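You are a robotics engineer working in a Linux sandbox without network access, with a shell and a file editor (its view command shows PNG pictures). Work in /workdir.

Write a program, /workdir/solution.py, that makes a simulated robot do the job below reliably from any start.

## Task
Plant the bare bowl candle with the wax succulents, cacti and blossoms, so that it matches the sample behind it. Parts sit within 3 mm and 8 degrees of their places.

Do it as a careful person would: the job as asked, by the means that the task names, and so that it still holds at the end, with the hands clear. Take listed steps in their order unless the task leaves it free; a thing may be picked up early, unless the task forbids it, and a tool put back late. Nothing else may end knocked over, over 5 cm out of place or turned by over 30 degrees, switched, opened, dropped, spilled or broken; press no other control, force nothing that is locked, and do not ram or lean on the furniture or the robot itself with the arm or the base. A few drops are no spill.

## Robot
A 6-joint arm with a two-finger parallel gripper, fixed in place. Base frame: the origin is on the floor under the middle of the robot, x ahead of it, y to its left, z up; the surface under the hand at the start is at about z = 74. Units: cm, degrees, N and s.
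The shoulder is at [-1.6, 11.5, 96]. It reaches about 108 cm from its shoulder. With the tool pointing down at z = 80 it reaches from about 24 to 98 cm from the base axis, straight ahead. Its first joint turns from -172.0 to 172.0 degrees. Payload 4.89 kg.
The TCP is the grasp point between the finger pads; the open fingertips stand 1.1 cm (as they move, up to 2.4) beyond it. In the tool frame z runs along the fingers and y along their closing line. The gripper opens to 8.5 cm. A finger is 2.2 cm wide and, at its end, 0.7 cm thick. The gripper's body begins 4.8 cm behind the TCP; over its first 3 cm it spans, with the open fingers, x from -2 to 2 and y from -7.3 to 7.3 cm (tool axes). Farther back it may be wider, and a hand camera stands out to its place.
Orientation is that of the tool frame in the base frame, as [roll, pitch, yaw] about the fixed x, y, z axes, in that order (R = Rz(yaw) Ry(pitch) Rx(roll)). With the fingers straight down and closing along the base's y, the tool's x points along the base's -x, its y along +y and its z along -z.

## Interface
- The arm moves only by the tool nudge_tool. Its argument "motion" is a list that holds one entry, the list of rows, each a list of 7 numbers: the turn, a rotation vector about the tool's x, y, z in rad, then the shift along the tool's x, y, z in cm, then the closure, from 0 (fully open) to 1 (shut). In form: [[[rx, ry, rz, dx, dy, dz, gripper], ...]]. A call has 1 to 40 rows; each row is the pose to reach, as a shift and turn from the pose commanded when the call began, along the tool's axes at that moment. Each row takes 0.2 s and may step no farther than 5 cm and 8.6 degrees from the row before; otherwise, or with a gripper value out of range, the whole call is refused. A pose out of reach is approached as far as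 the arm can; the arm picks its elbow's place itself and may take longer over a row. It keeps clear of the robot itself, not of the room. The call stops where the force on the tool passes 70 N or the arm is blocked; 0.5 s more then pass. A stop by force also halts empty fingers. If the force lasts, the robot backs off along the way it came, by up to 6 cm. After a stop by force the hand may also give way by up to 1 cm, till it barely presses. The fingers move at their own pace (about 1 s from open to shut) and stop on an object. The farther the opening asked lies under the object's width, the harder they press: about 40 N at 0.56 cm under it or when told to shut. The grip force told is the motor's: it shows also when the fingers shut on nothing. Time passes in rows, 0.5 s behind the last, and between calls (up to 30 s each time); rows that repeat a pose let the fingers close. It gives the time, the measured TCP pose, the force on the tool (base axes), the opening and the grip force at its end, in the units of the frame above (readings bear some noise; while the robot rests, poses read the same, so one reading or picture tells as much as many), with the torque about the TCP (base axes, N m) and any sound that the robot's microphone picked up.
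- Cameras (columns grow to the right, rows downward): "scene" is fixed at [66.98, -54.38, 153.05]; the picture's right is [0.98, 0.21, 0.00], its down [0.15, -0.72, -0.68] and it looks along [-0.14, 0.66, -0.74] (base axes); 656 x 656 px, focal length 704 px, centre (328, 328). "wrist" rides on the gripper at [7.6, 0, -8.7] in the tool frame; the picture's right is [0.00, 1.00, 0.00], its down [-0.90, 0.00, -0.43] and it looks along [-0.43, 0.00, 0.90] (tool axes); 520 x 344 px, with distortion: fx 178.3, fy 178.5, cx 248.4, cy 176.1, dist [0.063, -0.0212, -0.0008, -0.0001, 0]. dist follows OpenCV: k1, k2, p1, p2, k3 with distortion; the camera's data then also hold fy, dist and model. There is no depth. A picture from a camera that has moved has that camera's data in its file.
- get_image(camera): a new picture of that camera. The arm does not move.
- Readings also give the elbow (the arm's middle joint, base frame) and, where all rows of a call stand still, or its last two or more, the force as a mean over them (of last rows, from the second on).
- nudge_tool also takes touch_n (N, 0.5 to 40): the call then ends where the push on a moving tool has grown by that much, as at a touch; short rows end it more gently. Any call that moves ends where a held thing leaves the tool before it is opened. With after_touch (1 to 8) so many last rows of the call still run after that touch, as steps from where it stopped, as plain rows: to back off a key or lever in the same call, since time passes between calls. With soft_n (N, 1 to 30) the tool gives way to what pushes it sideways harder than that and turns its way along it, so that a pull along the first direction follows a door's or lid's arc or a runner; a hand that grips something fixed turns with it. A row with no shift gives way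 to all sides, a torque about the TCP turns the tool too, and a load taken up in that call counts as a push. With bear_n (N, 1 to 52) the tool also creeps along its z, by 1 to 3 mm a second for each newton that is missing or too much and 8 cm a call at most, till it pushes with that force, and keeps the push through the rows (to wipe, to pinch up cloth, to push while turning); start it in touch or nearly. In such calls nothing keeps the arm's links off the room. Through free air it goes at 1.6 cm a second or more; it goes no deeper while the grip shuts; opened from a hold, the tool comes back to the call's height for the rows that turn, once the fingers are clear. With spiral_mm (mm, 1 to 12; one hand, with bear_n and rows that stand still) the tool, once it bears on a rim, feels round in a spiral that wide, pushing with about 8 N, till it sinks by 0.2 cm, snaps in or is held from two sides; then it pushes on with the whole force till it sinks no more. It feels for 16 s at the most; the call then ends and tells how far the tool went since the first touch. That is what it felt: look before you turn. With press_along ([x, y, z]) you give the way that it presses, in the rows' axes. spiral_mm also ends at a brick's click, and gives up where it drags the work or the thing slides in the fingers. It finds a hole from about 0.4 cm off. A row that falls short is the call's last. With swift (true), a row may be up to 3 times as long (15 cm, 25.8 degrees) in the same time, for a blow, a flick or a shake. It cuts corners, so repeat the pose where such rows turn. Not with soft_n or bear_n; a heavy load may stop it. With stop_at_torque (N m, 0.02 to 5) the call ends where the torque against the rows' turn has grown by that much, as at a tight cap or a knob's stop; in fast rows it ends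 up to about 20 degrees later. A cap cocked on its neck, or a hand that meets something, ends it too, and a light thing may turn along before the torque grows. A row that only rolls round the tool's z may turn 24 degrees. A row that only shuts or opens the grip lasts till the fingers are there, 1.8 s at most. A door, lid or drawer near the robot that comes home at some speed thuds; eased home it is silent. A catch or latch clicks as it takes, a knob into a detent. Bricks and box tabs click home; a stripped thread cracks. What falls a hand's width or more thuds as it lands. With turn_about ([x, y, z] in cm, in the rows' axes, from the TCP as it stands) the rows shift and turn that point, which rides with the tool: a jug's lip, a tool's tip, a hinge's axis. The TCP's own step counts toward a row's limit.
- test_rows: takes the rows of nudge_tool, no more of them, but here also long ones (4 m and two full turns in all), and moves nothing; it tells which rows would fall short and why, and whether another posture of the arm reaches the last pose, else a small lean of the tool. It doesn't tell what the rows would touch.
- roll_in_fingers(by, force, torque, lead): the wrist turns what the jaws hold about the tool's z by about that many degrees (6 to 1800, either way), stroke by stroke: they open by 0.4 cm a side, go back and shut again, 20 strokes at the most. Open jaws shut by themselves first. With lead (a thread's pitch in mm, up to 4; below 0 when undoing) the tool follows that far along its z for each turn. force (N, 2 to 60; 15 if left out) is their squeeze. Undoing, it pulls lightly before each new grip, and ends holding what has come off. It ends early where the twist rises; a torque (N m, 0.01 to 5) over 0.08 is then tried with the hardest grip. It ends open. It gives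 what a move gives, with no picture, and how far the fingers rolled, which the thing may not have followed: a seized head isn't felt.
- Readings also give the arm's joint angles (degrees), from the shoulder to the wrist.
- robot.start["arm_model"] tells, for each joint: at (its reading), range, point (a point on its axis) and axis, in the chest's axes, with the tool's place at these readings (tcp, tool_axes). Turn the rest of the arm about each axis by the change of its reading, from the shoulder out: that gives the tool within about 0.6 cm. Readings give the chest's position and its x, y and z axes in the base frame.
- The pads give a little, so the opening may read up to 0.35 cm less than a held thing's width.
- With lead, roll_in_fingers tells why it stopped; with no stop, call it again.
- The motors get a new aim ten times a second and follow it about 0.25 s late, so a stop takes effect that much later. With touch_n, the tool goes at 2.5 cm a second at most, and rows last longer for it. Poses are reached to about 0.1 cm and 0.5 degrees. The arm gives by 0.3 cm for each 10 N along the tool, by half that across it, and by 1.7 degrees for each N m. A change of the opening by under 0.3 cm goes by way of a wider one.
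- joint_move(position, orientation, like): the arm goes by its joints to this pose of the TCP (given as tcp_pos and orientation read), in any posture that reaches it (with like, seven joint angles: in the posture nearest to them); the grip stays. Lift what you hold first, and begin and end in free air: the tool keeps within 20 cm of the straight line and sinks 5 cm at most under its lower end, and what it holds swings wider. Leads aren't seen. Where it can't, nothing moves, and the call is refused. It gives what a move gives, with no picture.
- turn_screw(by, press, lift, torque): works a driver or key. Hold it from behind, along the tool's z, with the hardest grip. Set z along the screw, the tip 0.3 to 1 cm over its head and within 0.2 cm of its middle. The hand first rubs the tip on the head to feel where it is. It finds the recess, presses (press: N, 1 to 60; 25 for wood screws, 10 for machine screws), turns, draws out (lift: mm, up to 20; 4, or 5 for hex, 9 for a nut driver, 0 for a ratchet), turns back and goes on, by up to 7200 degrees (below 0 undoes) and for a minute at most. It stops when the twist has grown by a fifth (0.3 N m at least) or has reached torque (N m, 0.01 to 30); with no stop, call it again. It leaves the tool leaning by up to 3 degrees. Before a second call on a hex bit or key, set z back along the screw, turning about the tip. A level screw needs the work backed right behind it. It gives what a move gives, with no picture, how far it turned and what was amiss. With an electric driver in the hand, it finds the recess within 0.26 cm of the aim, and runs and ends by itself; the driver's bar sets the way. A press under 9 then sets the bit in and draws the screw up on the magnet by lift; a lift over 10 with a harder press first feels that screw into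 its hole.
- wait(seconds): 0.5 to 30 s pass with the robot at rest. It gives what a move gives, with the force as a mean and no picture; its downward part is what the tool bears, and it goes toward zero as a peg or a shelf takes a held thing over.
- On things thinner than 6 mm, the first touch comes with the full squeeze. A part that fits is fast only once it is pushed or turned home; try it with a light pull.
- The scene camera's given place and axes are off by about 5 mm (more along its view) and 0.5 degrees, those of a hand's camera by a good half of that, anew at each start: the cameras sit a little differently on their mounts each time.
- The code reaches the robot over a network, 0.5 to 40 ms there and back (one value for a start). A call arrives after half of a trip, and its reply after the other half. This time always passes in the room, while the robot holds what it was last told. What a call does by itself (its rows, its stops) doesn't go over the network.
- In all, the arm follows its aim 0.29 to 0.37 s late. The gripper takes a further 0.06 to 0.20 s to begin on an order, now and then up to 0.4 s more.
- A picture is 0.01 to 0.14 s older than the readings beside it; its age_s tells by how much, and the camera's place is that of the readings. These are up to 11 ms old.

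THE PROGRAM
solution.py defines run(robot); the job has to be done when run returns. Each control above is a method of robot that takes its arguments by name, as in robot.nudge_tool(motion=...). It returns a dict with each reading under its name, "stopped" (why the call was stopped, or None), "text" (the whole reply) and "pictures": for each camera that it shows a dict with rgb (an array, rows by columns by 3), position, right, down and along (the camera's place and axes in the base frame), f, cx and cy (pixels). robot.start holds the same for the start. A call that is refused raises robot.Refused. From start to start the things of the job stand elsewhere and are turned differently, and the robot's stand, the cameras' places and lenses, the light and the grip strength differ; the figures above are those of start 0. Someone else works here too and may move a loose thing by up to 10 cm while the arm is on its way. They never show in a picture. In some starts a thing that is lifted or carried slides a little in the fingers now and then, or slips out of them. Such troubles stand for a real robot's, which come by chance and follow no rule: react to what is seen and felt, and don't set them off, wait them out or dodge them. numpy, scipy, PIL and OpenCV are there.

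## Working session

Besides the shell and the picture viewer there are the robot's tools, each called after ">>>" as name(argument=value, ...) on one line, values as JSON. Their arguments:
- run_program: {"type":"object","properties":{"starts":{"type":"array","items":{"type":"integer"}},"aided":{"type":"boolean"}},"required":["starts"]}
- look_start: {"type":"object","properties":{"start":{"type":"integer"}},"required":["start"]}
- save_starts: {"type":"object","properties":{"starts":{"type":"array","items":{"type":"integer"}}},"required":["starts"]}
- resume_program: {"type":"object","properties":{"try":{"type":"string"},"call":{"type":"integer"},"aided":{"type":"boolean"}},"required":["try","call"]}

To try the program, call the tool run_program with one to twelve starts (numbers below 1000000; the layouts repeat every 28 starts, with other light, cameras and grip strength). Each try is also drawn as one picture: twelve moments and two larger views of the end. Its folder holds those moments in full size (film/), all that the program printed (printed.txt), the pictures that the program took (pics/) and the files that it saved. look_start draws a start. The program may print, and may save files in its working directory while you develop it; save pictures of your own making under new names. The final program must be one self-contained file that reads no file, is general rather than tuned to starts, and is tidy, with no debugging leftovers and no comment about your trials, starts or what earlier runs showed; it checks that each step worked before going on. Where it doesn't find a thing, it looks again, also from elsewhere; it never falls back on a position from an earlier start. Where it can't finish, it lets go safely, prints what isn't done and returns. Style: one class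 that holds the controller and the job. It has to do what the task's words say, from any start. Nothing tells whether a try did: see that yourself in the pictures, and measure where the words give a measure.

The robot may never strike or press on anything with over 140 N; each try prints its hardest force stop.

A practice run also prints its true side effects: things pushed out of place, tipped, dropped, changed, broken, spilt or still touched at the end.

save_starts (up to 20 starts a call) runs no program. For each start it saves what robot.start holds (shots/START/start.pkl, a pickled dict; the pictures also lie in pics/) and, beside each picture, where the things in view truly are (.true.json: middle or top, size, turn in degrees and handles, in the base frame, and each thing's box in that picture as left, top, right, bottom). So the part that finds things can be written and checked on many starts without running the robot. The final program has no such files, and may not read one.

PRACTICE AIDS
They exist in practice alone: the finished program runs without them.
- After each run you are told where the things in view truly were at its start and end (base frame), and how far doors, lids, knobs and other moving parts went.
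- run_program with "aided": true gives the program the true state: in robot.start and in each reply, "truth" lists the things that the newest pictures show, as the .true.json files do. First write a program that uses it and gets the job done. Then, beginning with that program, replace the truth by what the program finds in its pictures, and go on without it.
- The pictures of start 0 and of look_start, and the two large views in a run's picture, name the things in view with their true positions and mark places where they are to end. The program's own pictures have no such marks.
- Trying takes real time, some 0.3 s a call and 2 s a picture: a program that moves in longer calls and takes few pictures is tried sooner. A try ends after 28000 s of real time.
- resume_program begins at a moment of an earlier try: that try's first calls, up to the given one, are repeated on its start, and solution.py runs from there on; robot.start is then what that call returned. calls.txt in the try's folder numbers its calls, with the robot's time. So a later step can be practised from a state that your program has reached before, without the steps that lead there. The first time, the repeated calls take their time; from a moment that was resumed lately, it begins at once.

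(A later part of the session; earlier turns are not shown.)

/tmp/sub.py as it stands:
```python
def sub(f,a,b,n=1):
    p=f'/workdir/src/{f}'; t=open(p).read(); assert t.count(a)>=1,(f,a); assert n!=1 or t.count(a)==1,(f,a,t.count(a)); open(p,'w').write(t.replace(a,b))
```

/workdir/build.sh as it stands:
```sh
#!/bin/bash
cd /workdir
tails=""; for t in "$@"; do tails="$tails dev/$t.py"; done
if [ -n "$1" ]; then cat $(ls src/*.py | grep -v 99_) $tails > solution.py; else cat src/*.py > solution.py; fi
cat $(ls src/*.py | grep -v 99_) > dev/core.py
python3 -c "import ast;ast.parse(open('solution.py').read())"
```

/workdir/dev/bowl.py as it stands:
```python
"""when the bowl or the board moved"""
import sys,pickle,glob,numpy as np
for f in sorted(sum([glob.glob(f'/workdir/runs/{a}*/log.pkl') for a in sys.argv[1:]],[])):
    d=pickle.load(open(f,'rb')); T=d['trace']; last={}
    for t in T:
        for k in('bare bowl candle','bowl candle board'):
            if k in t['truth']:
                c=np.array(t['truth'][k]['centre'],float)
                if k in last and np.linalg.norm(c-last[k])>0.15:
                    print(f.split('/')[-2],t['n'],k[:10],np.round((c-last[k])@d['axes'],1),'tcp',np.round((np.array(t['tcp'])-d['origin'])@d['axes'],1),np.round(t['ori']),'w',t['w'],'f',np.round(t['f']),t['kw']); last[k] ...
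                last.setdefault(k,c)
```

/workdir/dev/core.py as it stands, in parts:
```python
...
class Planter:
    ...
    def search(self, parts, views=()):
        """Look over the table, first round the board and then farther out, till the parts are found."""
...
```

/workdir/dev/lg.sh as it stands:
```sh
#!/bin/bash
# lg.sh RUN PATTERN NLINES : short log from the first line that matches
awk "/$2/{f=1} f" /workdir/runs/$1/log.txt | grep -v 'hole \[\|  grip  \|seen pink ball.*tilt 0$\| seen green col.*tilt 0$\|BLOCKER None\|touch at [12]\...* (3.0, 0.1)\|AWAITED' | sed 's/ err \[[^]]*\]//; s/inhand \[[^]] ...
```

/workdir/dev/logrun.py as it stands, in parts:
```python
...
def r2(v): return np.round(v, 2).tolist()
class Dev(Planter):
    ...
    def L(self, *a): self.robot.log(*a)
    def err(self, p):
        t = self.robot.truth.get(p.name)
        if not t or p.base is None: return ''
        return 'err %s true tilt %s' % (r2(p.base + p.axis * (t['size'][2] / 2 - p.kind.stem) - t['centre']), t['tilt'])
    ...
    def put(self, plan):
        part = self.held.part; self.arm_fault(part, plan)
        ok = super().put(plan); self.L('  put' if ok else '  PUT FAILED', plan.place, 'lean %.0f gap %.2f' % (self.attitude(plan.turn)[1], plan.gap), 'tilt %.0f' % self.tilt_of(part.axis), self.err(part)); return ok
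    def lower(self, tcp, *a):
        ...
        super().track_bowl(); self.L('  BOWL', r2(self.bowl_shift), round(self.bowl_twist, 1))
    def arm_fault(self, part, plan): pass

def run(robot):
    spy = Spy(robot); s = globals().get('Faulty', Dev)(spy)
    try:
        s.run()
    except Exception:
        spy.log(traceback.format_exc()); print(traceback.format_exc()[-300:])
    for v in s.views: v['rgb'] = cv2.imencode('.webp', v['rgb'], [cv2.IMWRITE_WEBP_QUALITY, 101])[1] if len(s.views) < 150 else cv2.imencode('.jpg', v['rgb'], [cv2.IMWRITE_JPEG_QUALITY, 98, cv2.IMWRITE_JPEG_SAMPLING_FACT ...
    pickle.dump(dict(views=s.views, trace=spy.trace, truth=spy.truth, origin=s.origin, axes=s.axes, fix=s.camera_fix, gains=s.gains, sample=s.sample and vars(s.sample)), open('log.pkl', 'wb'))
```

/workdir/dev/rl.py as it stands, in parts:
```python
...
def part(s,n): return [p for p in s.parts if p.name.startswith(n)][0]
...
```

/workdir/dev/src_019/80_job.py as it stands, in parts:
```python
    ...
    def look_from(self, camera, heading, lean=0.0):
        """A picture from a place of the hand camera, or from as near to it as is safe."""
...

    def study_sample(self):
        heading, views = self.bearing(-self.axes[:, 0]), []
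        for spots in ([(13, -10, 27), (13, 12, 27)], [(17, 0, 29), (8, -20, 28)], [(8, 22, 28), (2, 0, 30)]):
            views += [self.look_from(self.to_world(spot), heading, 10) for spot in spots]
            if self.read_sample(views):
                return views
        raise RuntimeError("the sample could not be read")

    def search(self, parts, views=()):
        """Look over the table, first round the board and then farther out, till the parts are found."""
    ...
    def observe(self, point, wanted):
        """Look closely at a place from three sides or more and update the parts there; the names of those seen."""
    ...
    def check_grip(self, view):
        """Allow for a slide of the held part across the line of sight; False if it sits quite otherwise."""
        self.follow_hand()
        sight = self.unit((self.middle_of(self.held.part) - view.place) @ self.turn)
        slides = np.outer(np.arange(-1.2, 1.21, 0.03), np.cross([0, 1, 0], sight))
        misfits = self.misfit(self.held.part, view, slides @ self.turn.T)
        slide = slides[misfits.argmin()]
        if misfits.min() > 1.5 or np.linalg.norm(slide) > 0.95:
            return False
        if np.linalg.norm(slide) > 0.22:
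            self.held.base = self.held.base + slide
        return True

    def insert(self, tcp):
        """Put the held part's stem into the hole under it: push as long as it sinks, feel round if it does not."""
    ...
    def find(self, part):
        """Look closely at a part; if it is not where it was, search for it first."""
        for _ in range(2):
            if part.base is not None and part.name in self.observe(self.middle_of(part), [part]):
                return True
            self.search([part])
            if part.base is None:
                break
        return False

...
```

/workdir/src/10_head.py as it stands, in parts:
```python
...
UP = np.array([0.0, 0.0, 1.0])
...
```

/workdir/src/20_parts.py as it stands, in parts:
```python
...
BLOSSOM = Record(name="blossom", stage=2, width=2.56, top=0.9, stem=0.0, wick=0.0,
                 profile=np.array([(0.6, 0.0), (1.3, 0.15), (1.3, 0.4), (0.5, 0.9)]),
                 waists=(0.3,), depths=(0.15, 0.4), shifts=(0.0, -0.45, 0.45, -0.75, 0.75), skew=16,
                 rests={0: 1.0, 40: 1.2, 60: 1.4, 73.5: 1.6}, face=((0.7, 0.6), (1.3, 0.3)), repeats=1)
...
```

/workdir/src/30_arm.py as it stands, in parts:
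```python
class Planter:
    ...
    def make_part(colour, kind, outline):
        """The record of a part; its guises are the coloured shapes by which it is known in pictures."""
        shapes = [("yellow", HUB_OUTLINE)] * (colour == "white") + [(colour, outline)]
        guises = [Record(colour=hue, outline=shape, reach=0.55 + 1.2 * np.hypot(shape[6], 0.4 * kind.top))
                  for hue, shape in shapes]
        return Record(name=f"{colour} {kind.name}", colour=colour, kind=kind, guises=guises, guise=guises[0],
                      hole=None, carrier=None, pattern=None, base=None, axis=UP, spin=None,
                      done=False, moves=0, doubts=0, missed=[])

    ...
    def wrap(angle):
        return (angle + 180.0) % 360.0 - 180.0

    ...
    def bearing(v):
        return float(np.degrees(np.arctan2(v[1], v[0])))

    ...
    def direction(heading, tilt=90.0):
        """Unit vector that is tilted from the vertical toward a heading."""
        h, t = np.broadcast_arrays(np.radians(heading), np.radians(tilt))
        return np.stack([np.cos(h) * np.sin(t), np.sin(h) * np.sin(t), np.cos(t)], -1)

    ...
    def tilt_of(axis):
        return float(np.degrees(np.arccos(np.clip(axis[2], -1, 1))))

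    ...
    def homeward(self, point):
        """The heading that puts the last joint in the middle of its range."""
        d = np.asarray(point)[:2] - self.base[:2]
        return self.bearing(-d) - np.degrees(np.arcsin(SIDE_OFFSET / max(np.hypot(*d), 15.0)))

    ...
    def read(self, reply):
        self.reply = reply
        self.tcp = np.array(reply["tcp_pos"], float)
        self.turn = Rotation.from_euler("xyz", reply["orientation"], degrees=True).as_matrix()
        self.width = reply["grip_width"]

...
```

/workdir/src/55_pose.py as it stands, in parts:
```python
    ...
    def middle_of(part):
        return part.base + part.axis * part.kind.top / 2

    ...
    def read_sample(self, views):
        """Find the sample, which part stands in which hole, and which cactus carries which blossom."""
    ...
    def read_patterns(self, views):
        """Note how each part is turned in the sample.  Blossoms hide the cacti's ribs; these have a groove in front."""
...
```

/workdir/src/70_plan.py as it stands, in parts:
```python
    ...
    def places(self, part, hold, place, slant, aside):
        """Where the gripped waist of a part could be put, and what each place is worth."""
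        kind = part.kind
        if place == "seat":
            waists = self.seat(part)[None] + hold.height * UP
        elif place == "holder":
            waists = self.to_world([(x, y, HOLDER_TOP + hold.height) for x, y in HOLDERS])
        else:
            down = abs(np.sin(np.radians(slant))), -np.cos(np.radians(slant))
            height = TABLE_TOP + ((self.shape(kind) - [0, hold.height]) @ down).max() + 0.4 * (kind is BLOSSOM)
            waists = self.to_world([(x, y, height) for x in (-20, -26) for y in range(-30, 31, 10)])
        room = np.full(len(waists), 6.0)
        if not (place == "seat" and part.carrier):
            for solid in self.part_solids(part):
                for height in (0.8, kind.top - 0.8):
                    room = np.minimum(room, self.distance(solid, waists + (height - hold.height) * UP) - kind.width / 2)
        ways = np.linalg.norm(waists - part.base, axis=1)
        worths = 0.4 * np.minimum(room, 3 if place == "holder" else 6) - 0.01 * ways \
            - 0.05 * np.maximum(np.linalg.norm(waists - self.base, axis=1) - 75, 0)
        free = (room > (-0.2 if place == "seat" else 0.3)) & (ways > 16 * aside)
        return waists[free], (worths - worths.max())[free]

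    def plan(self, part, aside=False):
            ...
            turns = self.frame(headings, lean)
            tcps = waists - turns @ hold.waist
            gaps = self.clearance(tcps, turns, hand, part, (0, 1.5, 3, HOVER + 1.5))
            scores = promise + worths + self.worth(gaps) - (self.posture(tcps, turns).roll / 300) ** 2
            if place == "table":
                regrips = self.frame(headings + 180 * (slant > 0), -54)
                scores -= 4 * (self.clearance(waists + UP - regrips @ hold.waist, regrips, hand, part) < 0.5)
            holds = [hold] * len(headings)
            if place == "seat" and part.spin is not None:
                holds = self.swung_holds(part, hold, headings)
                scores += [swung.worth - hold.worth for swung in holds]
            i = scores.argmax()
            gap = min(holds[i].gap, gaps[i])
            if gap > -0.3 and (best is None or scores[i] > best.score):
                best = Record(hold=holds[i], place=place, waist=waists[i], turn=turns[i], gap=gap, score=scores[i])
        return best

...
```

```bash
cd /workdir; cat > /tmp/e3.py <<'E'
import sys; sys.path.insert(0,'/tmp')
from sub import sub
sub('30_arm.py','spin=None','spin=0.0')
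sub('70_plan.py','''            if place == "seat" and part.spin is not None:''','''            if place == "seat":''')
sub('80_job.py','''    def study_sample(self):
''','''    def look_down(self, point, height):
        """A picture from straight above a point; far out, the hand is swung so that the camera is outermost."""
        far = np.linalg.norm((point - self.base)[:2]) > 75
        return self.look_from(point + height * UP, self.homeward(point) + 140 * far, -10 * far)

    def study_sample(self):
''')
sub('80_job.py','''            if self.read_sample(views):
                return views
''','''            if self.read_sample(views):
                corners = self.sample.middle + 5 * self.direction(self.sample.heading + np.arange(45, 360, 90))
                self.read_patterns([self.look_down(corner, 16) for corner in corners])
                return views
''')
sub('80_job.py','''            if part.base is not None and part.name in self.observe(self.middle_of(part), [part]):
                return True
''','''            if part.base is not None and part.name in self.observe(self.middle_of(part), [part]):
                if part.axis[2] == 1:
                    part.spin = self.spin_of(part, self.look_down(part.base, part.kind.top + 12))
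                return True
''')
t=open('/workdir/dev/logrun.py').read()
t=t.replace("    def arm_fault(self, part, plan): pass\n",'''    def arm_fault(self, part, plan): pass
    def yaw_err(self, part, spin=0):
        t = self.robot.truth.get(part.name); n = part.kind.repeats
        return t and round(self.wrap((t['yaw'] + 90 + spin - self.bearing(self.axes[:, 0])) * n) / n)
    def spin_of(self, part, view):
        spin = super().spin_of(part, view); self.L('  SPIN', part.name, spin, 'err', self.yaw_err(part, spin), r2(view.place - part.base)); return spin
    def finish(self):
        super().finish(); self.L('YAWS', [self.yaw_err(p) for p in self.parts], 'TILTS', [self.robot.truth.get(p.name, {}).get('tilt') for p in self.parts])
''')
t=t.replace("'tilt %.0f' % self.tilt_of(part.axis), self.err(part)); return ok","'tilt %.0f' % self.tilt_of(part.axis), self.err(part), 'yaw', self.yaw_err(part)); return ok")
open('/workdir/dev/logrun.py','w').write(t)
E
python3 /tmp/e3.py; ./build.sh logrun; dev/lg.sh 019_start410 "seen pink blossom" 22; python3 dev/slides.py 019 | head -20
```

```text
 307 seen pink blossom [8.57, 17.0, -2.9] tilt 0 true tilt 0
 309 TOP pink blossom [8.57, 17.0, -2.9] [-0.22, -0.1, 13.36]
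 316   pick lean 0.0 gap 0.98 skew 0 w 2.54  tilt 1
 318   GRIP BAD  u 0.09 cost 1.51 w 2.54  tilt 0
 318   PUT FAILED seat lean -0 gap 0.59 tilt 0 true tilt 0
 327   put table lean -0 gap 0.30 tilt 0 true tilt 0
 339 seen pink blossom [-20.05, 10.04, -5.2] tilt 0 true tilt 0
 341 TOP pink blossom [-20.05, 10.04, -5.2] [-0.19, -0.1, 14.3]
 348   pick lean 0.0 gap 0.15 skew 0 w 2.46  tilt 0
 356   put seat lean -0 gap 0.15 tilt 0 true tilt 0
 369 seen white blossom [-7.52, -25.98, -2.9] tilt 0 true tilt 0
 371 TOP white blossom [-7.52, -25.98, -2.9] [-0.21, -0.01, 13.28]
 378   pick lean 0.0 gap 0.98 skew 0 w 2.49  tilt 1
 386   put seat lean -0 gap 0.38 tilt 0 true tilt 0
019_start400
  256 t407 moved pink ball cactus [-5.6 -3.9 -0.7] tilt 0>43 dist 6>7
019_start401
019_start402
019_start403
019_start404
019_start405
019_start406
  189 slide blue succulent [-0.24  0.02  0.13] tilt 1>1 w 3.45>3.45 g 23.0 ['touch_n'] 
  355 slide pink blossom [ 0.06 -0.06 -0.33] tilt 0>0 w 2.57>2.49 g 36.7 [] 
019_start407
019_start408
019_start409
019_start410
019_start411
```

```bash
cd /workdir; python3 - <<'E'
import glob,re,collections
import numpy as np
D=collections.defaultdict(list)
for f in glob.glob('runs/01[679]_*/log.txt'):
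    name=None
    for l in open(f):
        m=re.search(r' seen (\w+ \w+)',l)
        if m: name=m.group(1)
        m=re.search(r'(grip|GRIP BAD) .*u (\S+) cost (\S+) w .*inhand \[(.*)\] tilt (\d+)',l)
        if m and int(m.group(5))<5 and np.linalg.norm(eval(m.group(4)))<.22: D[name].append((float(m.group(3)),float(m.group(2))))
for k,v in D.items():
    v=np.array(v); print(k.ljust(18),len(v),'cost',np.round(np.percentile(v[:,0],[50,90,100]),2),'u',np.round(np.percentile(v[:,1],[0,50,100]),2))
E
```

```text
red succulent      28 cost [0.32 0.66 0.8 ] u [-0.06  0.03  0.12]
yellow succulent   33 cost [0.21 0.31 0.42] u [-0.12  0.    0.09]
green succulent    35 cost [0.38 0.49 0.92] u [-0.15  0.    0.09]
teal succulent     32 cost [0.56 0.76 0.98] u [-0.18  0.03  0.18]
blue succulent     35 cost [0.47 0.78 1.16] u [-0.09  0.03  0.18]
purple succulent   29 cost [0.34 0.63 0.72] u [-0.09  0.    0.15]
orange ball        29 cost [0.37 0.47 0.59] u [0.   0.09 0.21]
pink ball          34 cost [0.28 0.4  0.58] u [-0.06  0.03  0.12]
green column       33 cost [0.36 0.59 1.02] u [-0.24 -0.03  0.18]
pink blossom       29 cost [0.67 1.21 1.51] u [-0.06  0.12  0.33]
white blossom      24 cost [0.27 0.85 1.36] u [-0.36 -0.04  0.03]
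```

```bash
cd /workdir; python3 - <<'E'
import sys; sys.path.insert(0,'/tmp')
from sub import sub
sub('80_job.py','if misfits.min() > 1.5 or np','if misfits.min() > (1.9 if self.held.part.kind is BLOSSOM else 1.5) or np')
E
./build.sh logrun
```

```text
(no output)
```

>>> run_program(starts=[420,421,423,424,426,427,440,441,442,443,445,446], aided=true)

```text
start 420: the program ran to its end; ended at 800 s after 461 calls; force stops 0; side effects: none; picture: runs/020_start420/film.png
truly, at the start (base frame, cm): green wax succulent middle [63.3, -13.0, 77.1], turned -90.0 degrees; purple wax succulent middle [63.3, 21.0, 77.0], turned -90.0 degrees; teal wax succulent middle [63.3, -22.0, 77.0], turned -90.0 degrees; pink wax ball cactus middle [47.2, 4.9, 77.0], turned -30.0 degrees; yellow wax succulent middle [55.3, 21.0, 77.0], turned -90.0 degrees; orange wax ball cactus middle [43.5, -20.6, 75.6], turned -35.0 degrees; red wax succulent middle [67.0, 24.5, 76.7], turned -22.0 degrees; blue wax succulent middle [53.1, -11.1, 76.2], turned 13.0 degrees; green wax column cactus middle [79.6, 28.9, 78.6], turned -75.0 degrees; pink wax blossom middle [71.3, 21.0, 76.7], turned -90.0 degrees; white wax blossom middle [55.3, -22.0, 76.7], turned -90.0 degrees; bare bowl candle middle [62.8, 4.0, 77.3], turned -90.0 degrees; bowl candle board middle [62.3, 4.0, 75.4], turned -90.0 degrees; sample bowl candle middle [88.3, 11.8, 81.7], turned -93.0 degrees
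truly, at the end (base frame, cm): green wax succulent middle [56.7, 1.5, 79.8], turned -87.0 degrees; purple wax succulent middle [60.4, -2.1, 79.7], turned -90.0 degrees; teal wax succulent middle [65.4, -2.1, 79.7], turned -89.0 degrees; pink wax ball cactus middle [69.0, 1.5, 81.0], turned 13.0 degrees; yellow wax succulent middle [69.0, 6.6, 79.7], turned -88.0 degrees; orange wax ball cactus middle [65.4, 10.1, 81.0], turned -166.0 degrees; red wax succulent middle [60.4, 10.1, 79.8], turned -91.0 degrees; blue wax succulent middle [56.8, 6.5, 79.8], turned -90.0 degrees; green wax column cactus middle [62.9, 4.0, 82.6], turned -88.0 degrees; pink wax blossom middle [62.9, 4.0, 85.9], turned -90.0 degrees; white wax blossom middle [69.0, 1.5, 82.7], turned -90.0 degrees; bare bowl candle middle [62.9, 4.0, 77.3], turned -90.0 degrees; bowl candle board middle [62.3, 4.0, 75.4], turned -90.0 degrees
All parts are planted as in the sample.

start 421: the program ran to its end; ended at 708 s after 432 calls; force stops 0; side effects: none; picture: runs/020_start421/film.png
truly, at the start (base frame, cm): green wax succulent middle [63.3, -13.0, 77.1], turned -90.0 degrees; purple wax succulent middle [63.3, 21.0, 77.0], turned -90.0 degrees; teal wax succulent middle [64.5, -19.5, 76.2], turned 85.0 degrees; pink wax ball cactus middle [76.9, 35.5, 77.0], turned 136.0 degrees; yellow wax succulent middle [55.3, 21.0, 77.0], turned -90.0 degrees; orange wax ball cactus middle [71.8, -19.2, 77.9], turned -132.0 degrees; red wax succulent middle [77.9, 24.6, 75.8], turned 66.0 degrees; blue wax succulent middle [55.3, -13.0, 77.1], turned -90.0 degrees; green wax column cactus middle [64.2, 39.9, 78.6], turned 158.0 degrees; pink wax blossom middle [71.3,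 21.0, 76.7], turned -90.0 degrees; white wax blossom middle [55.3, -22.0, 76.7], turned -90.0 degrees; bare bowl candle middle [62.8, 4.0, 77.3], turned -90.0 degrees; bowl candle board middle [62.3, 4.0, 75.4], turned -90.0 degrees
truly, at the end (base frame, cm): green wax succulent middle [56.7, 1.4, 79.8], turned -90.0 degrees; purple wax succulent middle [60.3, -2.2, 79.7], turned -90.0 degrees; teal wax succulent middle [65.4, -2.2, 79.7], turned -90.0 degrees; pink wax ball cactus middle [69.0, 1.3, 81.0], turned 141.0 degrees; yellow wax succulent middle [68.9, 6.5, 79.7], turned -93.0 degrees; orange wax ball cactus middle [65.4, 10.0, 81.0], turned -116.0 degrees; red wax succulent middle [60.3, 10.0, 79.8], turned -92.0 degrees; blue wax succulent middle [56.8, 6.4, 79.8], turned -90.0 degrees; green wax column cactus middle [62.9, 4.0, 82.6], turned 117.0 degrees; pink wax blossom middle [62.9, 4.1, 85.9], turned -90.0 degrees; white wax blossom middle [69.0, 1.3, 82.7], turned -89.0 degrees; bare bowl candle middle [62.8, 3.9, 77.3], turned -90.0 degrees; bowl candle board middle [62.3, 4.0, 75.4], turned -90.0 degrees
All parts are planted as in the sample.

start 423: the program ran to its end; ended at 828 s after 488 calls; force stops 0; side effects: none; picture: runs/020_start423/film.png
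truly, at the start (base frame, cm): green wax succulent middle [75.2, 21.5, 77.1], turned -45.0 degrees; purple wax succulent middle [51.1, 45.5, 77.0], turned -45.0 degrees; teal wax succulent middle [83.8, 21.5, 76.6], turned 113.0 degrees; pink wax ball cactus middle [35.3, 42.5, 77.9], turned -24.0 degrees; yellow wax succulent middle [46.3, 42.5, 76.2], turned -9.0 degrees; orange wax ball cactus middle [81.1, 2.8, 77.0], turned -167.0 degrees; red wax succulent middle [52.1, 50.6, 76.7], turned -84.0 degrees; blue wax succulent middle [72.1, 19.7, 76.8], turned 21.0 degrees; green wax column cactus middle [38.1, 49.5, 76.4], turned -109.0 degrees; pink wax blossom middle [56.8, 51.1, 76.7], turned -45.0 degrees; white wax blossom middle [75.9, 9.4, 76.7], turned -45.0 degrees
truly, at the end (base frame, cm): green wax succulent middle [60.2, 27.0, 79.8], turned -45.0 degrees; purple wax succulent middle [65.4, 27.0, 79.7], turned -45.0 degrees; teal wax succulent middle [68.9, 30.6, 79.7], turned -44.0 degrees; pink wax ball cactus middle [68.9, 35.6, 81.0], turned -122.0 degrees; yellow wax succulent middle [65.4, 39.2, 79.7], turned -45.0 degrees; orange wax ball cactus middle [60.3, 39.2, 81.0], turned -122.0 degrees; red wax succulent middle [56.7, 35.6, 79.8], turned -46.0 degrees; blue wax succulent middle [56.7, 30.6, 79.8], turned -45.0 degrees; green wax column cactus middle [62.8, 33.1, 82.6], turned -96.0 degrees; pink wax blossom middle [62.9, 33.0, 85.9], turned -46.0 degrees; white wax blossom middle [68.9, 35.5, 82.7], turned -45.0 degrees; bare bowl candle middle [62.8, 33.1, 77.3], turned -45.0 degrees; bowl candle board middle [62.4, 32.7, 75.4], turned -45.0 degrees
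All parts are planted as in the sample.

start 424: the program ran to its end; ended at 532 s after 325 calls; force stops 0; side effects: none; picture: runs/020_start424/film.png
truly, at the start (base frame, cm): green wax succulent middle [63.3, -23.0, 77.1], turned -90.0 degrees; purple wax succulent middle [63.3, 11.0, 77.0], turned -90.0 degrees; teal wax succulent middle [63.3, -32.0, 77.0], turned -90.0 degrees; pink wax ball cactus middle [77.4, 27.4, 77.0], turned -166.0 degrees; yellow wax succulent middle [55.3, 11.0, 77.0], turned -90.0 degrees; orange wax ball cactus middle [55.0, -38.9, 77.9], turned 91.0 degrees; red wax succulent middle [71.3, 20.0, 77.1], turned -90.0 degrees; blue wax succulent middle [55.3, -23.0, 77.1], turned -90.0 degrees; green wax column cactus middle [67.0, 29.3, 78.6], turned -115.0 degrees; pink wax blossom middle [71.3, 11.0, 76.7], turned -90.0 degrees; white wax blossom middle [55.3, -32.0, 76.7], turned -90.0 degrees; bare bowl candle middle [62.8, -6.0, 77.3], turned -90.0 degrees; bowl candle board middle [62.3, -6.0, 75.4], turned -90.0 degrees
truly, at the end (base frame, cm): green wax succulent middle [56.7, -8.5, 79.8], turned -90.0 degrees; purple wax succulent middle [60.3, -12.1, 79.7], turned -90.0 degrees; teal wax succulent middle [65.4, -12.1, 79.7], turned -90.0 degrees; pink wax ball cactus middle [68.9, -8.5, 81.0], turned -141.0 degrees; yellow wax succulent middle [69.0, -3.5, 79.7], turned -90.0 degrees; orange wax ball cactus middle [65.3, 0.1, 81.0], turned 115.0 degrees; red wax succulent middle [60.3, 0.1, 79.8], turned -89.0 degrees; blue wax succulent middle [56.7, -3.5, 79.8], turned -90.0 degrees; green wax column cactus middle [62.9, -6.0, 82.6], turned -143.0 degrees; pink wax blossom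 middle [62.8, -6.0, 85.9], turned -121.0 degrees; white wax blossom middle [69.0, -8.5, 82.7], turned -91.0 degrees; bare bowl candle middle [62.8, -6.0, 77.3], turned -90.0 degrees; bowl candle board middle [62.3, -6.0, 75.4], turned -90.0 degrees
All parts are planted as in the sample.

start 426: the program ran to its end; ended at 661 s after 405 calls; force stops 0; side effects: none; picture: runs/020_start426/film.png
truly, at the start (base frame, cm): green wax succulent middle [63.3, -13.0, 77.1], turned -90.0 degrees; purple wax succulent middle [60.5, 20.7, 76.2], turned -76.0 degrees; teal wax succulent middle [63.3, -22.0, 77.0], turned -90.0 degrees; pink wax ball cactus middle [47.2, 24.8, 77.0], turned -36.0 degrees; yellow wax succulent middle [55.3, 21.0, 77.0], turned -90.0 degrees; orange wax ball cactus middle [74.7, -19.8, 77.9], turned 114.0 degrees; red wax succulent middle [69.5, 23.3, 76.7], turned 92.0 degrees; blue wax succulent middle [55.3, -13.0, 77.1], turned -90.0 degrees; green wax column cactus middle [63.9, 39.3, 78.6], turned -23.0 degrees; pink wax blossom middle [71.4, 21.0, 76.7], turned -71.0 degrees; white wax blossom middle [55.3, -22.0, 76.7], turned -90.0 degrees; bare bowl candle middle [62.8, 4.0, 77.3], turned -90.0 degrees; bowl candle board middle [62.3, 4.0, 75.4], turned -90.0 degrees; sample bowl candle middle [88.2, -0.6, 81.7], turned -84.0 degrees
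truly, at the end (base frame, cm): green wax succulent middle [56.7, 1.5, 79.8], turned -90.0 degrees; purple wax succulent middle [60.3, -2.1, 79.7], turned -90.0 degrees; teal wax succulent middle [65.3, -2.1, 79.7], turned -90.0 degrees; pink wax ball cactus middle [68.9, 1.4, 81.0], turned 12.0 degrees; yellow wax succulent middle [68.9, 6.6, 79.7], turned -90.0 degrees; orange wax ball cactus middle [65.3, 10.1, 81.0], turned 141.0 degrees; red wax succulent middle [60.3, 10.2, 79.8], turned -91.0 degrees; blue wax succulent middle [56.7, 6.5, 79.8], turned -90.0 degrees; green wax column cactus middle [62.8, 4.0, 82.6], turned -64.0 degrees; pink wax blossom middle [62.7, 3.9, 85.9], turned -63.0 degrees; white wax blossom middle [68.9, 1.4, 82.7], turned -90.0 degrees; bare bowl candle middle [62.8, 4.0, 77.3], turned -90.0 degrees; bowl candle board middle [62.3, 4.0, 75.4], turned -90.0 degrees
All parts are planted as in the sample.

start 427: the program ran to its end; ended at 556 s after 350 calls; force stops 0; side effects: none; picture: runs/020_start427/film.png
truly, at the start (base frame, cm): green wax succulent middle [63.3, -13.0, 77.1], turned -90.0 degrees; purple wax succulent middle [63.3, 21.0, 77.0], turned -90.0 degrees; teal wax succulent middle [63.3, -22.0, 77.0], turned -90.0 degrees; pink wax ball cactus middle [51.7, 29.5, 77.9], turned 57.0 degrees; yellow wax succulent middle [55.3, 21.0, 77.0], turned -90.0 degrees; orange wax ball cactus middle [72.2, -22.0, 77.9], turned -2.0 degrees; red wax succulent middle [71.3, 30.0, 77.1], turned -90.0 degrees; blue wax succulent middle [55.3, -13.0, 77.1], turned -90.0 degrees; green wax column cactus middle [57.8, 26.6, 76.4], turned 102.0 degrees; pink wax blossom middle [71.3, 21.0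, 76.7], turned -90.0 degrees; white wax blossom middle [55.3, -22.0, 76.7], turned -90.0 degrees; bare bowl candle middle [62.8, 4.0, 77.3], turned -90.0 degrees; bowl candle board middle [62.3, 4.0, 75.4], turned -90.0 degrees
truly, at the end (base frame, cm): green wax succulent middle [56.8, 1.5, 79.8], turned -90.0 degrees; purple wax succulent middle [60.3, -2.1, 79.7], turned -89.0 degrees; teal wax succulent middle [65.3, -2.1, 79.7], turned -90.0 degrees; pink wax ball cactus middle [68.9, 1.4, 81.0], turned 13.0 degrees; yellow wax succulent middle [69.0, 6.5, 79.7], turned -90.0 degrees; orange wax ball cactus middle [65.4, 10.1, 81.0], turned 12.0 degrees; red wax succulent middle [60.3, 10.1, 79.8], turned -90.0 degrees; blue wax succulent middle [56.8, 6.5, 79.8], turned -90.0 degrees; green wax column cactus middle [62.9, 4.0, 82.6], turned 91.0 degrees; pink wax blossom middle [62.8, 4.0, 85.9], turned -90.0 degrees; white wax blossom middle [69.0, 1.4, 82.7], turned -90.0 degrees; bare bowl candle middle [62.8, 4.0, 77.3], turned -90.0 degrees; bowl candle board middle [62.3, 4.0, 75.4], turned -90.0 degrees
All parts are planted as in the sample.

start 440: the program ran to its end; ended at 1033 s after 580 calls; force stops 0; side effects: none; picture: runs/020_start440/film.png
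truly, at the start (base frame, cm): green wax succulent middle [71.3, 2.8, 76.8], turned -99.0 degrees; purple wax succulent middle [68.3, 31.0, 77.0], turned -90.0 degrees; teal wax succulent middle [68.3, -12.0, 77.0], turned -90.0 degrees; pink wax ball cactus middle [84.5, 41.3, 77.0], turned 63.0 degrees; yellow wax succulent middle [60.3, 31.0, 77.0], turned -90.0 degrees; orange wax ball cactus middle [61.0, -21.3, 77.0], turned 159.0 degrees; red wax succulent middle [74.9, 33.7, 76.9], turned 7.0 degrees; blue wax succulent middle [60.3, -3.0, 77.1], turned -90.0 degrees; green wax column cactus middle [52.6, 37.3, 78.6], turned -14.0 degrees; pink wax blossom middle [76.3, 30.9, 76.7], turned -91.0 degrees; white wax blossom middle [60.3, -12.0, 76.7], turned -90.0 degrees; bare bowl candle middle [67.8, 14.0, 77.3], turned -90.0 degrees
truly, at the end (base frame, cm): green wax succulent middle [61.8, 11.5, 79.8], turned -90.0 degrees; purple wax succulent middle [65.4, 7.9, 79.7], turned -89.0 degrees; teal wax succulent middle [70.3, 7.9, 79.7], turned -91.0 degrees; pink wax ball cactus middle [74.0, 11.5, 81.0], turned 13.0 degrees; yellow wax succulent middle [74.0, 16.5, 79.7], turned -90.0 degrees; orange wax ball cactus middle [70.4, 20.1, 81.0], turned -166.0 degrees; red wax succulent middle [65.3, 20.1, 79.8], turned -90.0 degrees; blue wax succulent middle [61.7, 16.6, 79.8], turned -90.0 degrees; green wax column cactus middle [67.9, 14.0, 82.6], turned -39.0 degrees; pink wax blossom middle [67.9, 14.1, 85.9], turned -90.0 degrees; white wax blossom middle [74.0, 11.5, 82.7], turned -90.0 degrees; bare bowl candle middle [67.8, 14.0, 77.3], turned -90.0 degrees; bowl candle board middle [67.3, 14.0, 75.4], turned -90.0 degrees
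All parts are planted as in the sample.

start 441: the program ran to its end; ended at 730 s after 446 calls; force stops 0; side effects: none; picture: runs/020_start441/film.png
truly, at the start (base frame, cm): green wax succulent middle [72.6, -23.4, 76.7], turned -6.0 degrees; purple wax succulent middle [68.3, 16.0, 77.0], turned -90.0 degrees; teal wax succulent middle [68.3, -27.0, 77.0], turned -90.0 degrees; pink wax ball cactus middle [65.5, 33.4, 77.0], turned 21.0 degrees; yellow wax succulent middle [60.3, 16.0, 77.0], turned -90.0 degrees; orange wax ball cactus middle [62.3, -34.1, 77.9], turned 97.0 degrees; red wax succulent middle [85.3, 29.9, 75.9], turned -32.0 degrees; blue wax succulent middle [60.3, -18.0, 77.1], turned -90.0 degrees; green wax column cactus middle [85.2, 21.2, 78.6], turned 1.0 degrees; pink wax blossom middle [76.3, 16.0, 76.7], turned -90.0 degrees; white wax blossom middle [60.3, -27.0, 76.7], turned -90.0 degrees; bare bowl candle middle [67.8, -1.0, 77.3], turned -90.0 degrees; bowl candle board middle [67.3, -1.0, 75.4], turned -90.0 degrees
truly, at the end (base frame, cm): green wax succulent middle [61.8, -3.5, 79.8], turned -91.0 degrees; purple wax succulent middle [65.3, -7.1, 79.7], turned -90.0 degrees; teal wax succulent middle [70.3, -7.1, 79.7], turned -91.0 degrees; pink wax ball cactus middle [74.0, -3.6, 81.0], turned -37.0 degrees; yellow wax succulent middle [74.0, 1.5, 79.7], turned -90.0 degrees; orange wax ball cactus middle [70.4, 5.1, 81.0], turned 141.0 degrees; red wax succulent middle [65.3, 5.1, 79.8], turned -90.0 degrees; blue wax succulent middle [61.8, 1.5, 79.8], turned -88.0 degrees; green wax column cactus middle [67.9, -1.0, 82.6], turned -13.0 degrees; pink wax blossom middle [67.9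, -1.0, 85.9], turned -90.0 degrees; white wax blossom middle [73.9, -3.6, 82.7], turned -90.0 degrees; bare bowl candle middle [67.8, -1.0, 77.3], turned -90.0 degrees; bowl candle board middle [67.3, -1.0, 75.4], turned -90.0 degrees
All parts are planted as in the sample.

start 442: the program ran to its end; ended at 532 s after 327 calls; force stops 0; side effects: none; picture: runs/020_start442/film.png
truly, at the start (base frame, cm): green wax succulent middle [73.3, -23.0, 77.1], turned -90.0 degrees; purple wax succulent middle [73.3, 11.0, 77.0], turned -90.0 degrees; teal wax succulent middle [73.3, -32.0, 77.0], turned -90.0 degrees; pink wax ball cactus middle [68.7, 29.1, 77.0], turned -110.0 degrees; yellow wax succulent middle [66.7, 10.1, 77.0], turned -173.0 degrees; orange wax ball cactus middle [90.1, -24.6, 77.0], turned -50.0 degrees; red wax succulent middle [81.3, 20.0, 77.1], turned -90.0 degrees; blue wax succulent middle [65.3, -23.0, 77.1], turned -90.0 degrees; green wax column cactus middle [86.4, 20.4, 78.6], turned 177.0 degrees; pink wax blossom middle [81.3, 11.0, 76.7], turned -90.0 degrees; white wax blossom middle [65.3, -32.0, 76.7], turned -90.0 degrees
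truly, at the end (base frame, cm): green wax succulent middle [66.7, -8.5, 79.8], turned -89.0 degrees; purple wax succulent middle [70.3, -12.1, 79.7], turned -91.0 degrees; teal wax succulent middle [75.4, -12.1, 79.7], turned -90.0 degrees; pink wax ball cactus middle [78.9, -8.5, 81.0], turned -90.0 degrees; yellow wax succulent middle [78.9, -3.4, 79.7], turned -90.0 degrees; orange wax ball cactus middle [75.4, 0.2, 81.0], turned -38.0 degrees; red wax succulent middle [70.3, 0.1, 79.8], turned -90.0 degrees; blue wax succulent middle [66.7, -3.5, 79.8], turned -92.0 degrees; green wax column cactus middle [72.8, -6.0, 82.6], turned 167.0 degrees; pink wax blossom middle [72.9, -6.0, 85.9], turned -88.0 degrees; white wax blossom middle [78.8, -8.5, 82.7], turned -89.0 degrees; bare bowl candle middle [72.8, -6.0, 77.3], turned -90.0 degrees; bowl candle board middle [72.3, -6.0, 75.4], turned -90.0 degrees
All parts are planted as in the sample.

start 443: the program ran to its end; ended at 720 s after 414 calls; force stops 0; side effects: none; picture: runs/020_start443/film.png
truly, at the start (base frame, cm): green wax succulent middle [49.7, -54.0, 77.1], turned -135.0 degrees; purple wax succulent middle [75.8, -28.0, 76.2], turned 150.0 degrees; teal wax succulent middle [43.3, -60.3, 77.0], turned -135.0 degrees; pink wax ball cactus middle [92.6, -26.9, 77.9], turned 111.0 degrees; yellow wax succulent middle [71.4, -23.5, 76.2], turned -18.0 degrees; orange wax ball cactus middle [61.8, -63.8, 77.0], turned -156.0 degrees; red wax succulent middle [85.8, -29.2, 77.1], turned -135.0 degrees; blue wax succulent middle [44.0, -48.3, 77.1], turned -135.0 degrees; green wax column cactus middle [69.4, -17.4, 76.4], turned -142.0 degrees; pink wax blossom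 middle [79.4, -35.6, 76.7], turned -135.0 degrees; white wax blossom middle [37.7, -54.7, 76.7], turned -135.0 degrees
truly, at the end (base frame, cm): green wax succulent middle [55.3, -39.2, 79.8], turned -135.0 degrees; purple wax succulent middle [55.2, -44.2, 79.7], turned -136.0 degrees; teal wax succulent middle [58.8, -47.8, 79.7], turned -135.0 degrees; pink wax ball cactus middle [63.9, -47.8, 81.0], turned 148.0 degrees; yellow wax succulent middle [67.5, -44.2, 79.7], turned -135.0 degrees; orange wax ball cactus middle [67.5, -39.1, 81.0], turned -135.0 degrees; red wax succulent middle [63.9, -35.6, 79.8], turned -135.0 degrees; blue wax succulent middle [58.8, -35.6, 79.8], turned -136.0 degrees; green wax column cactus middle [61.4, -41.7, 82.6], turned 147.0 degrees; pink wax blossom middle [61.4, -41.7, 85.9], turned -136.0 degrees; white wax blossom middle [63.8, -47.9, 82.7], turned -134.0 degrees; bare bowl candle middle [61.4, -41.7, 77.3], turned -135.0 degrees; bowl candle board middle [61.0, -41.3, 75.4], turned -135.0 degrees
All parts are planted as in the sample.

start 445: the program ran to its end; ended at 568 s after 348 calls; force stops 0; side effects: none; picture: runs/020_start445/film.png
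truly, at the start (base frame, cm): green wax succulent middle [73.3, -18.0, 77.1], turned -90.0 degrees; purple wax succulent middle [73.3, 16.0, 77.0], turned -90.0 degrees; teal wax succulent middle [73.3, -27.0, 77.0], turned -90.0 degrees; pink wax ball cactus middle [64.1, 28.5, 77.9], turned 17.0 degrees; yellow wax succulent middle [65.3, 16.0, 77.0], turned -90.0 degrees; orange wax ball cactus middle [56.9, -18.5, 77.0], turned 17.0 degrees; red wax succulent middle [79.4, 22.5, 76.7], turned -109.0 degrees; blue wax succulent middle [63.0, -16.6, 76.2], turned -116.0 degrees; green wax column cactus middle [57.8, 9.2, 78.6], turned -112.0 degrees; pink wax blossom middle [81.3, 16.0, 76.7], turned -90.0 degrees; white wax blossom middle [65.3, -27.0, 76.7], turned -90.0 degrees; bare bowl candle middle [72.8, -1.0, 77.3], turned -90.0 degrees
truly, at the end (base frame, cm): green wax succulent middle [66.7, -3.5, 79.8], turned -90.0 degrees; purple wax succulent middle [70.3, -7.1, 79.7], turned -90.0 degrees; teal wax succulent middle [75.3, -7.1, 79.7], turned -90.0 degrees; pink wax ball cactus middle [79.0, -3.5, 81.0], turned 35.0 degrees; yellow wax succulent middle [79.0, 1.5, 79.7], turned -90.0 degrees; orange wax ball cactus middle [75.3, 5.1, 81.0], turned 14.0 degrees; red wax succulent middle [70.3, 5.2, 79.8], turned -89.0 degrees; blue wax succulent middle [66.7, 1.5, 79.8], turned -91.0 degrees; green wax column cactus middle [72.8, -1.0, 82.6], turned -116.0 degrees; pink wax blossom middle [72.8, -1.0, 85.9], turned -89.0 degrees; white wax blossom middle [79.0, -3.5, 82.7], turned -89.0 degrees; bare bowl candle middle [72.8, -1.0, 77.3], turned -90.0 degrees; bowl candle board middle [72.3, -1.0, 75.4], turned -90.0 degrees
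All parts are planted as in the sample.

start 446: the program ran to its end; ended at 724 s after 445 calls; force stops 0; side effects: none; picture: runs/020_start446/film.png
truly, at the start (base frame, cm): green wax succulent middle [63.3, -8.0, 77.1], turned -90.0 degrees; purple wax succulent middle [65.7, 27.9, 76.2], turned 123.0 degrees; teal wax succulent middle [63.3, -17.0, 77.0], turned -90.0 degrees; pink wax ball cactus middle [83.7, 29.5, 75.9], turned -128.0 degrees; yellow wax succulent middle [55.3, 26.0, 77.0], turned -90.0 degrees; orange wax ball cactus middle [60.0, -24.1, 77.9], turned 11.0 degrees; red wax succulent middle [78.2, 34.5, 75.8], turned -153.0 degrees; blue wax succulent middle [55.3, -8.0, 77.1], turned -90.0 degrees; green wax column cactus middle [62.9, 37.8, 76.4], turned 98.0 degrees; pink wax blossom middle [71.3, 26.0, 76.7], turned -90.0 degrees; white wax blossom middle [55.3, -17.0, 76.7], turned -90.0 degrees
truly, at the end (base frame, cm): green wax succulent middle [56.7, 6.5, 79.8], turned -89.0 degrees; purple wax succulent middle [60.3, 2.9, 79.7], turned -89.0 degrees; teal wax succulent middle [65.3, 2.9, 79.7], turned -90.0 degrees; pink wax ball cactus middle [68.9, 6.4, 81.0], turned -167.0 degrees; yellow wax succulent middle [68.9, 11.5, 79.7], turned -89.0 degrees; orange wax ball cactus middle [65.4, 15.1, 81.0], turned 90.0 degrees; red wax succulent middle [60.3, 15.2, 79.8], turned -89.0 degrees; blue wax succulent middle [56.7, 11.5, 79.8], turned -88.0 degrees; green wax column cactus middle [62.8, 9.0, 82.6], turned 116.0 degrees; pink wax blossom middle [62.8, 9.0, 85.9], turned -89.0 degrees; white wax blossom middle [68.9, 6.4, 82.7], turned -88.0 degrees; bare bowl candle middle [62.8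, 9.0, 77.3], turned -90.0 degrees; bowl candle board middle [62.3, 9.0, 75.4], turned -90.0 degrees
All parts are planted as in the sample.
```

```bash
cd /workdir; cp -r src dev/src_020; for r in runs/020_*; do echo -n "${r: -3} "; grep -h YAWS $r/log.txt | cut -c12-; done; dev/lg.sh 020_start424 "seen pink blossom" 12;  dev/lg.sh 020_start426 "seen pink blossom" 8; python3 dev/slides.py 020 | grep -B1 "^ " | grep -v "^--"; python3 dev/bowl.py 020; grep -c "FAILED\|BAD\|UNSEEN\|SEARCH \[" runs/020*/log.txt | cut -c15- | tr '\n' ' '
```

```text
420 YAWS [-1, 2, 3, 1, 0, 0, 1, 0, 2, 0, 0] TILTS [0, 0, 0, 0, 0, 0, 0, 0, 0, 0, 0]
421 YAWS [-2, -3, 0, 0, 0, 0, -1, -1, 1, 0, 1] TILTS [0, 0, 0, 0, 0, 0, 0, 0, 0, 0, 0]
423 YAWS [-1, 0, 0, 1, 0, 0, 0, 0, 1, -1, 0] TILTS [0, 0, 0, 0, 0, 0, 0, 0, 0, 0, 0]
424 YAWS [1, 0, 0, 0, 0, 0, -1, 0, -2, -31, -1] TILTS [0, 0, 0, 0, 0, 0, 0, 0, 0, 0, 0]
426 YAWS [-1, 0, 0, 0, 0, 0, -1, -1, 0, 27, 0] TILTS [0, 0, 0, 0, 0, 0, 0, 0, 0, 0, 0]
427 YAWS [0, 0, 0, 0, 0, 1, -1, 0, 1, 0, 0] TILTS [0, 0, 0, 0, 0, 0, 0, 0, 0, 0, 0]
440 YAWS [0, 0, 0, -1, 0, 1, 1, 0, 0, 0, 0] TILTS [0, 0, 0, 0, 0, 0, 0, 0, 0, 0, 0]
441 YAWS [0, 0, -1, -1, 2, 0, 0, 2, 0, 0, 0] TILTS [0, 0, 0, 0, 0, 0, 0, 0, 0, 0, 0]
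442 YAWS [0, 0, 1, 0, -2, -1, 1, 0, 0, 2, 1] TILTS [0, 0, 0, 0, 0, 0, 0, 0, 0, 0, 0]
443 YAWS [0, 0, 0, 0, -1, -1, 0, 0, -1, -1, 1] TILTS [0, 0, 0, 0, 0, 0, 0, 0, 0, 0, 0]
445 YAWS [1, 0, 0, 0, -1, 0, 1, -4, -1, 1, 1] TILTS [0, 0, 0, 0, 0, 0, 0, 0, 0, 0, 0]
446 YAWS [1, 1, 1, 0, 2, 1, 0, 0, 0, 1, 2] TILTS [0, 0, 0, 0, 0, 0, 0, 0, 0, 0, 0]
 263 seen pink blossom [8.59, 17.0, -2.9] tilt 0 true tilt 0
 265   SPIN pink blossom 0 err 0 [-0.22, 0.18, 23.45]
 272   pick lean 0.0 gap 0.98 skew 0 w 2.56  tilt 1
 280   put seat lean -0 gap 0.59 tilt 0 true tilt 0 yaw -31
 293 seen white blossom [-7.54, -25.99, -2.9] tilt 0 true tilt 0
 295   SPIN white blossom 0 err 0 [0.25, 0.27, 13.15]
 302   pick lean 0.0 gap 0.97 skew 0 w 2.50  tilt 1
 310   put seat lean -0 gap 0.38 tilt 0 true tilt 0 yaw -1
 325 YAWS [1, 0, 0, 0, 0, 0, -1, 0, -2, -31, -1] TILTS [0, 0, 0, 0, 0, 0, 0, 0, 0, 0, 0]
 343 seen pink blossom [8.74, 16.91, -2.9] tilt 0 true tilt 0
 345   SPIN pink blossom 6 err 26 [-0.05, -0.25, 12.91]
 352   pick lean 0.0 gap 0.99 skew 0 w 2.51  tilt 0
 360   put seat lean -0 gap 0.59 tilt 0 true tilt 0 yaw 27
 373 seen white blossom [-7.59, -25.98, -2.9] tilt 0 true tilt 0
 375   SPIN white blossom 0 err 0 [-0.14, -0.15, 12.89]
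 382   pick lean 0.0 gap 0.98 skew 0 w 2.47  tilt 1
 390   put seat lean -0 gap 0.38 tilt 0 true tilt 0 yaw 0
020_start420
  75 slide red succulent [-0.53 -0.04  0.01] tilt 4>4 w 3.43>3.43 g 11.8 ['touch_n'] 
020_start441
  16 t27 moved red succulent [1.2 0.  0. ] tilt 137>137 dist 30>32
420/log.txt:1 421/log.txt:0 423/log.txt:0 424/log.txt:0 426/log.txt:0 427/log.txt:0 440/log.txt:2 441/log.txt:1 442/log.txt:0 443/log.txt:0 445/log.txt:0 446/log.txt:0 
```

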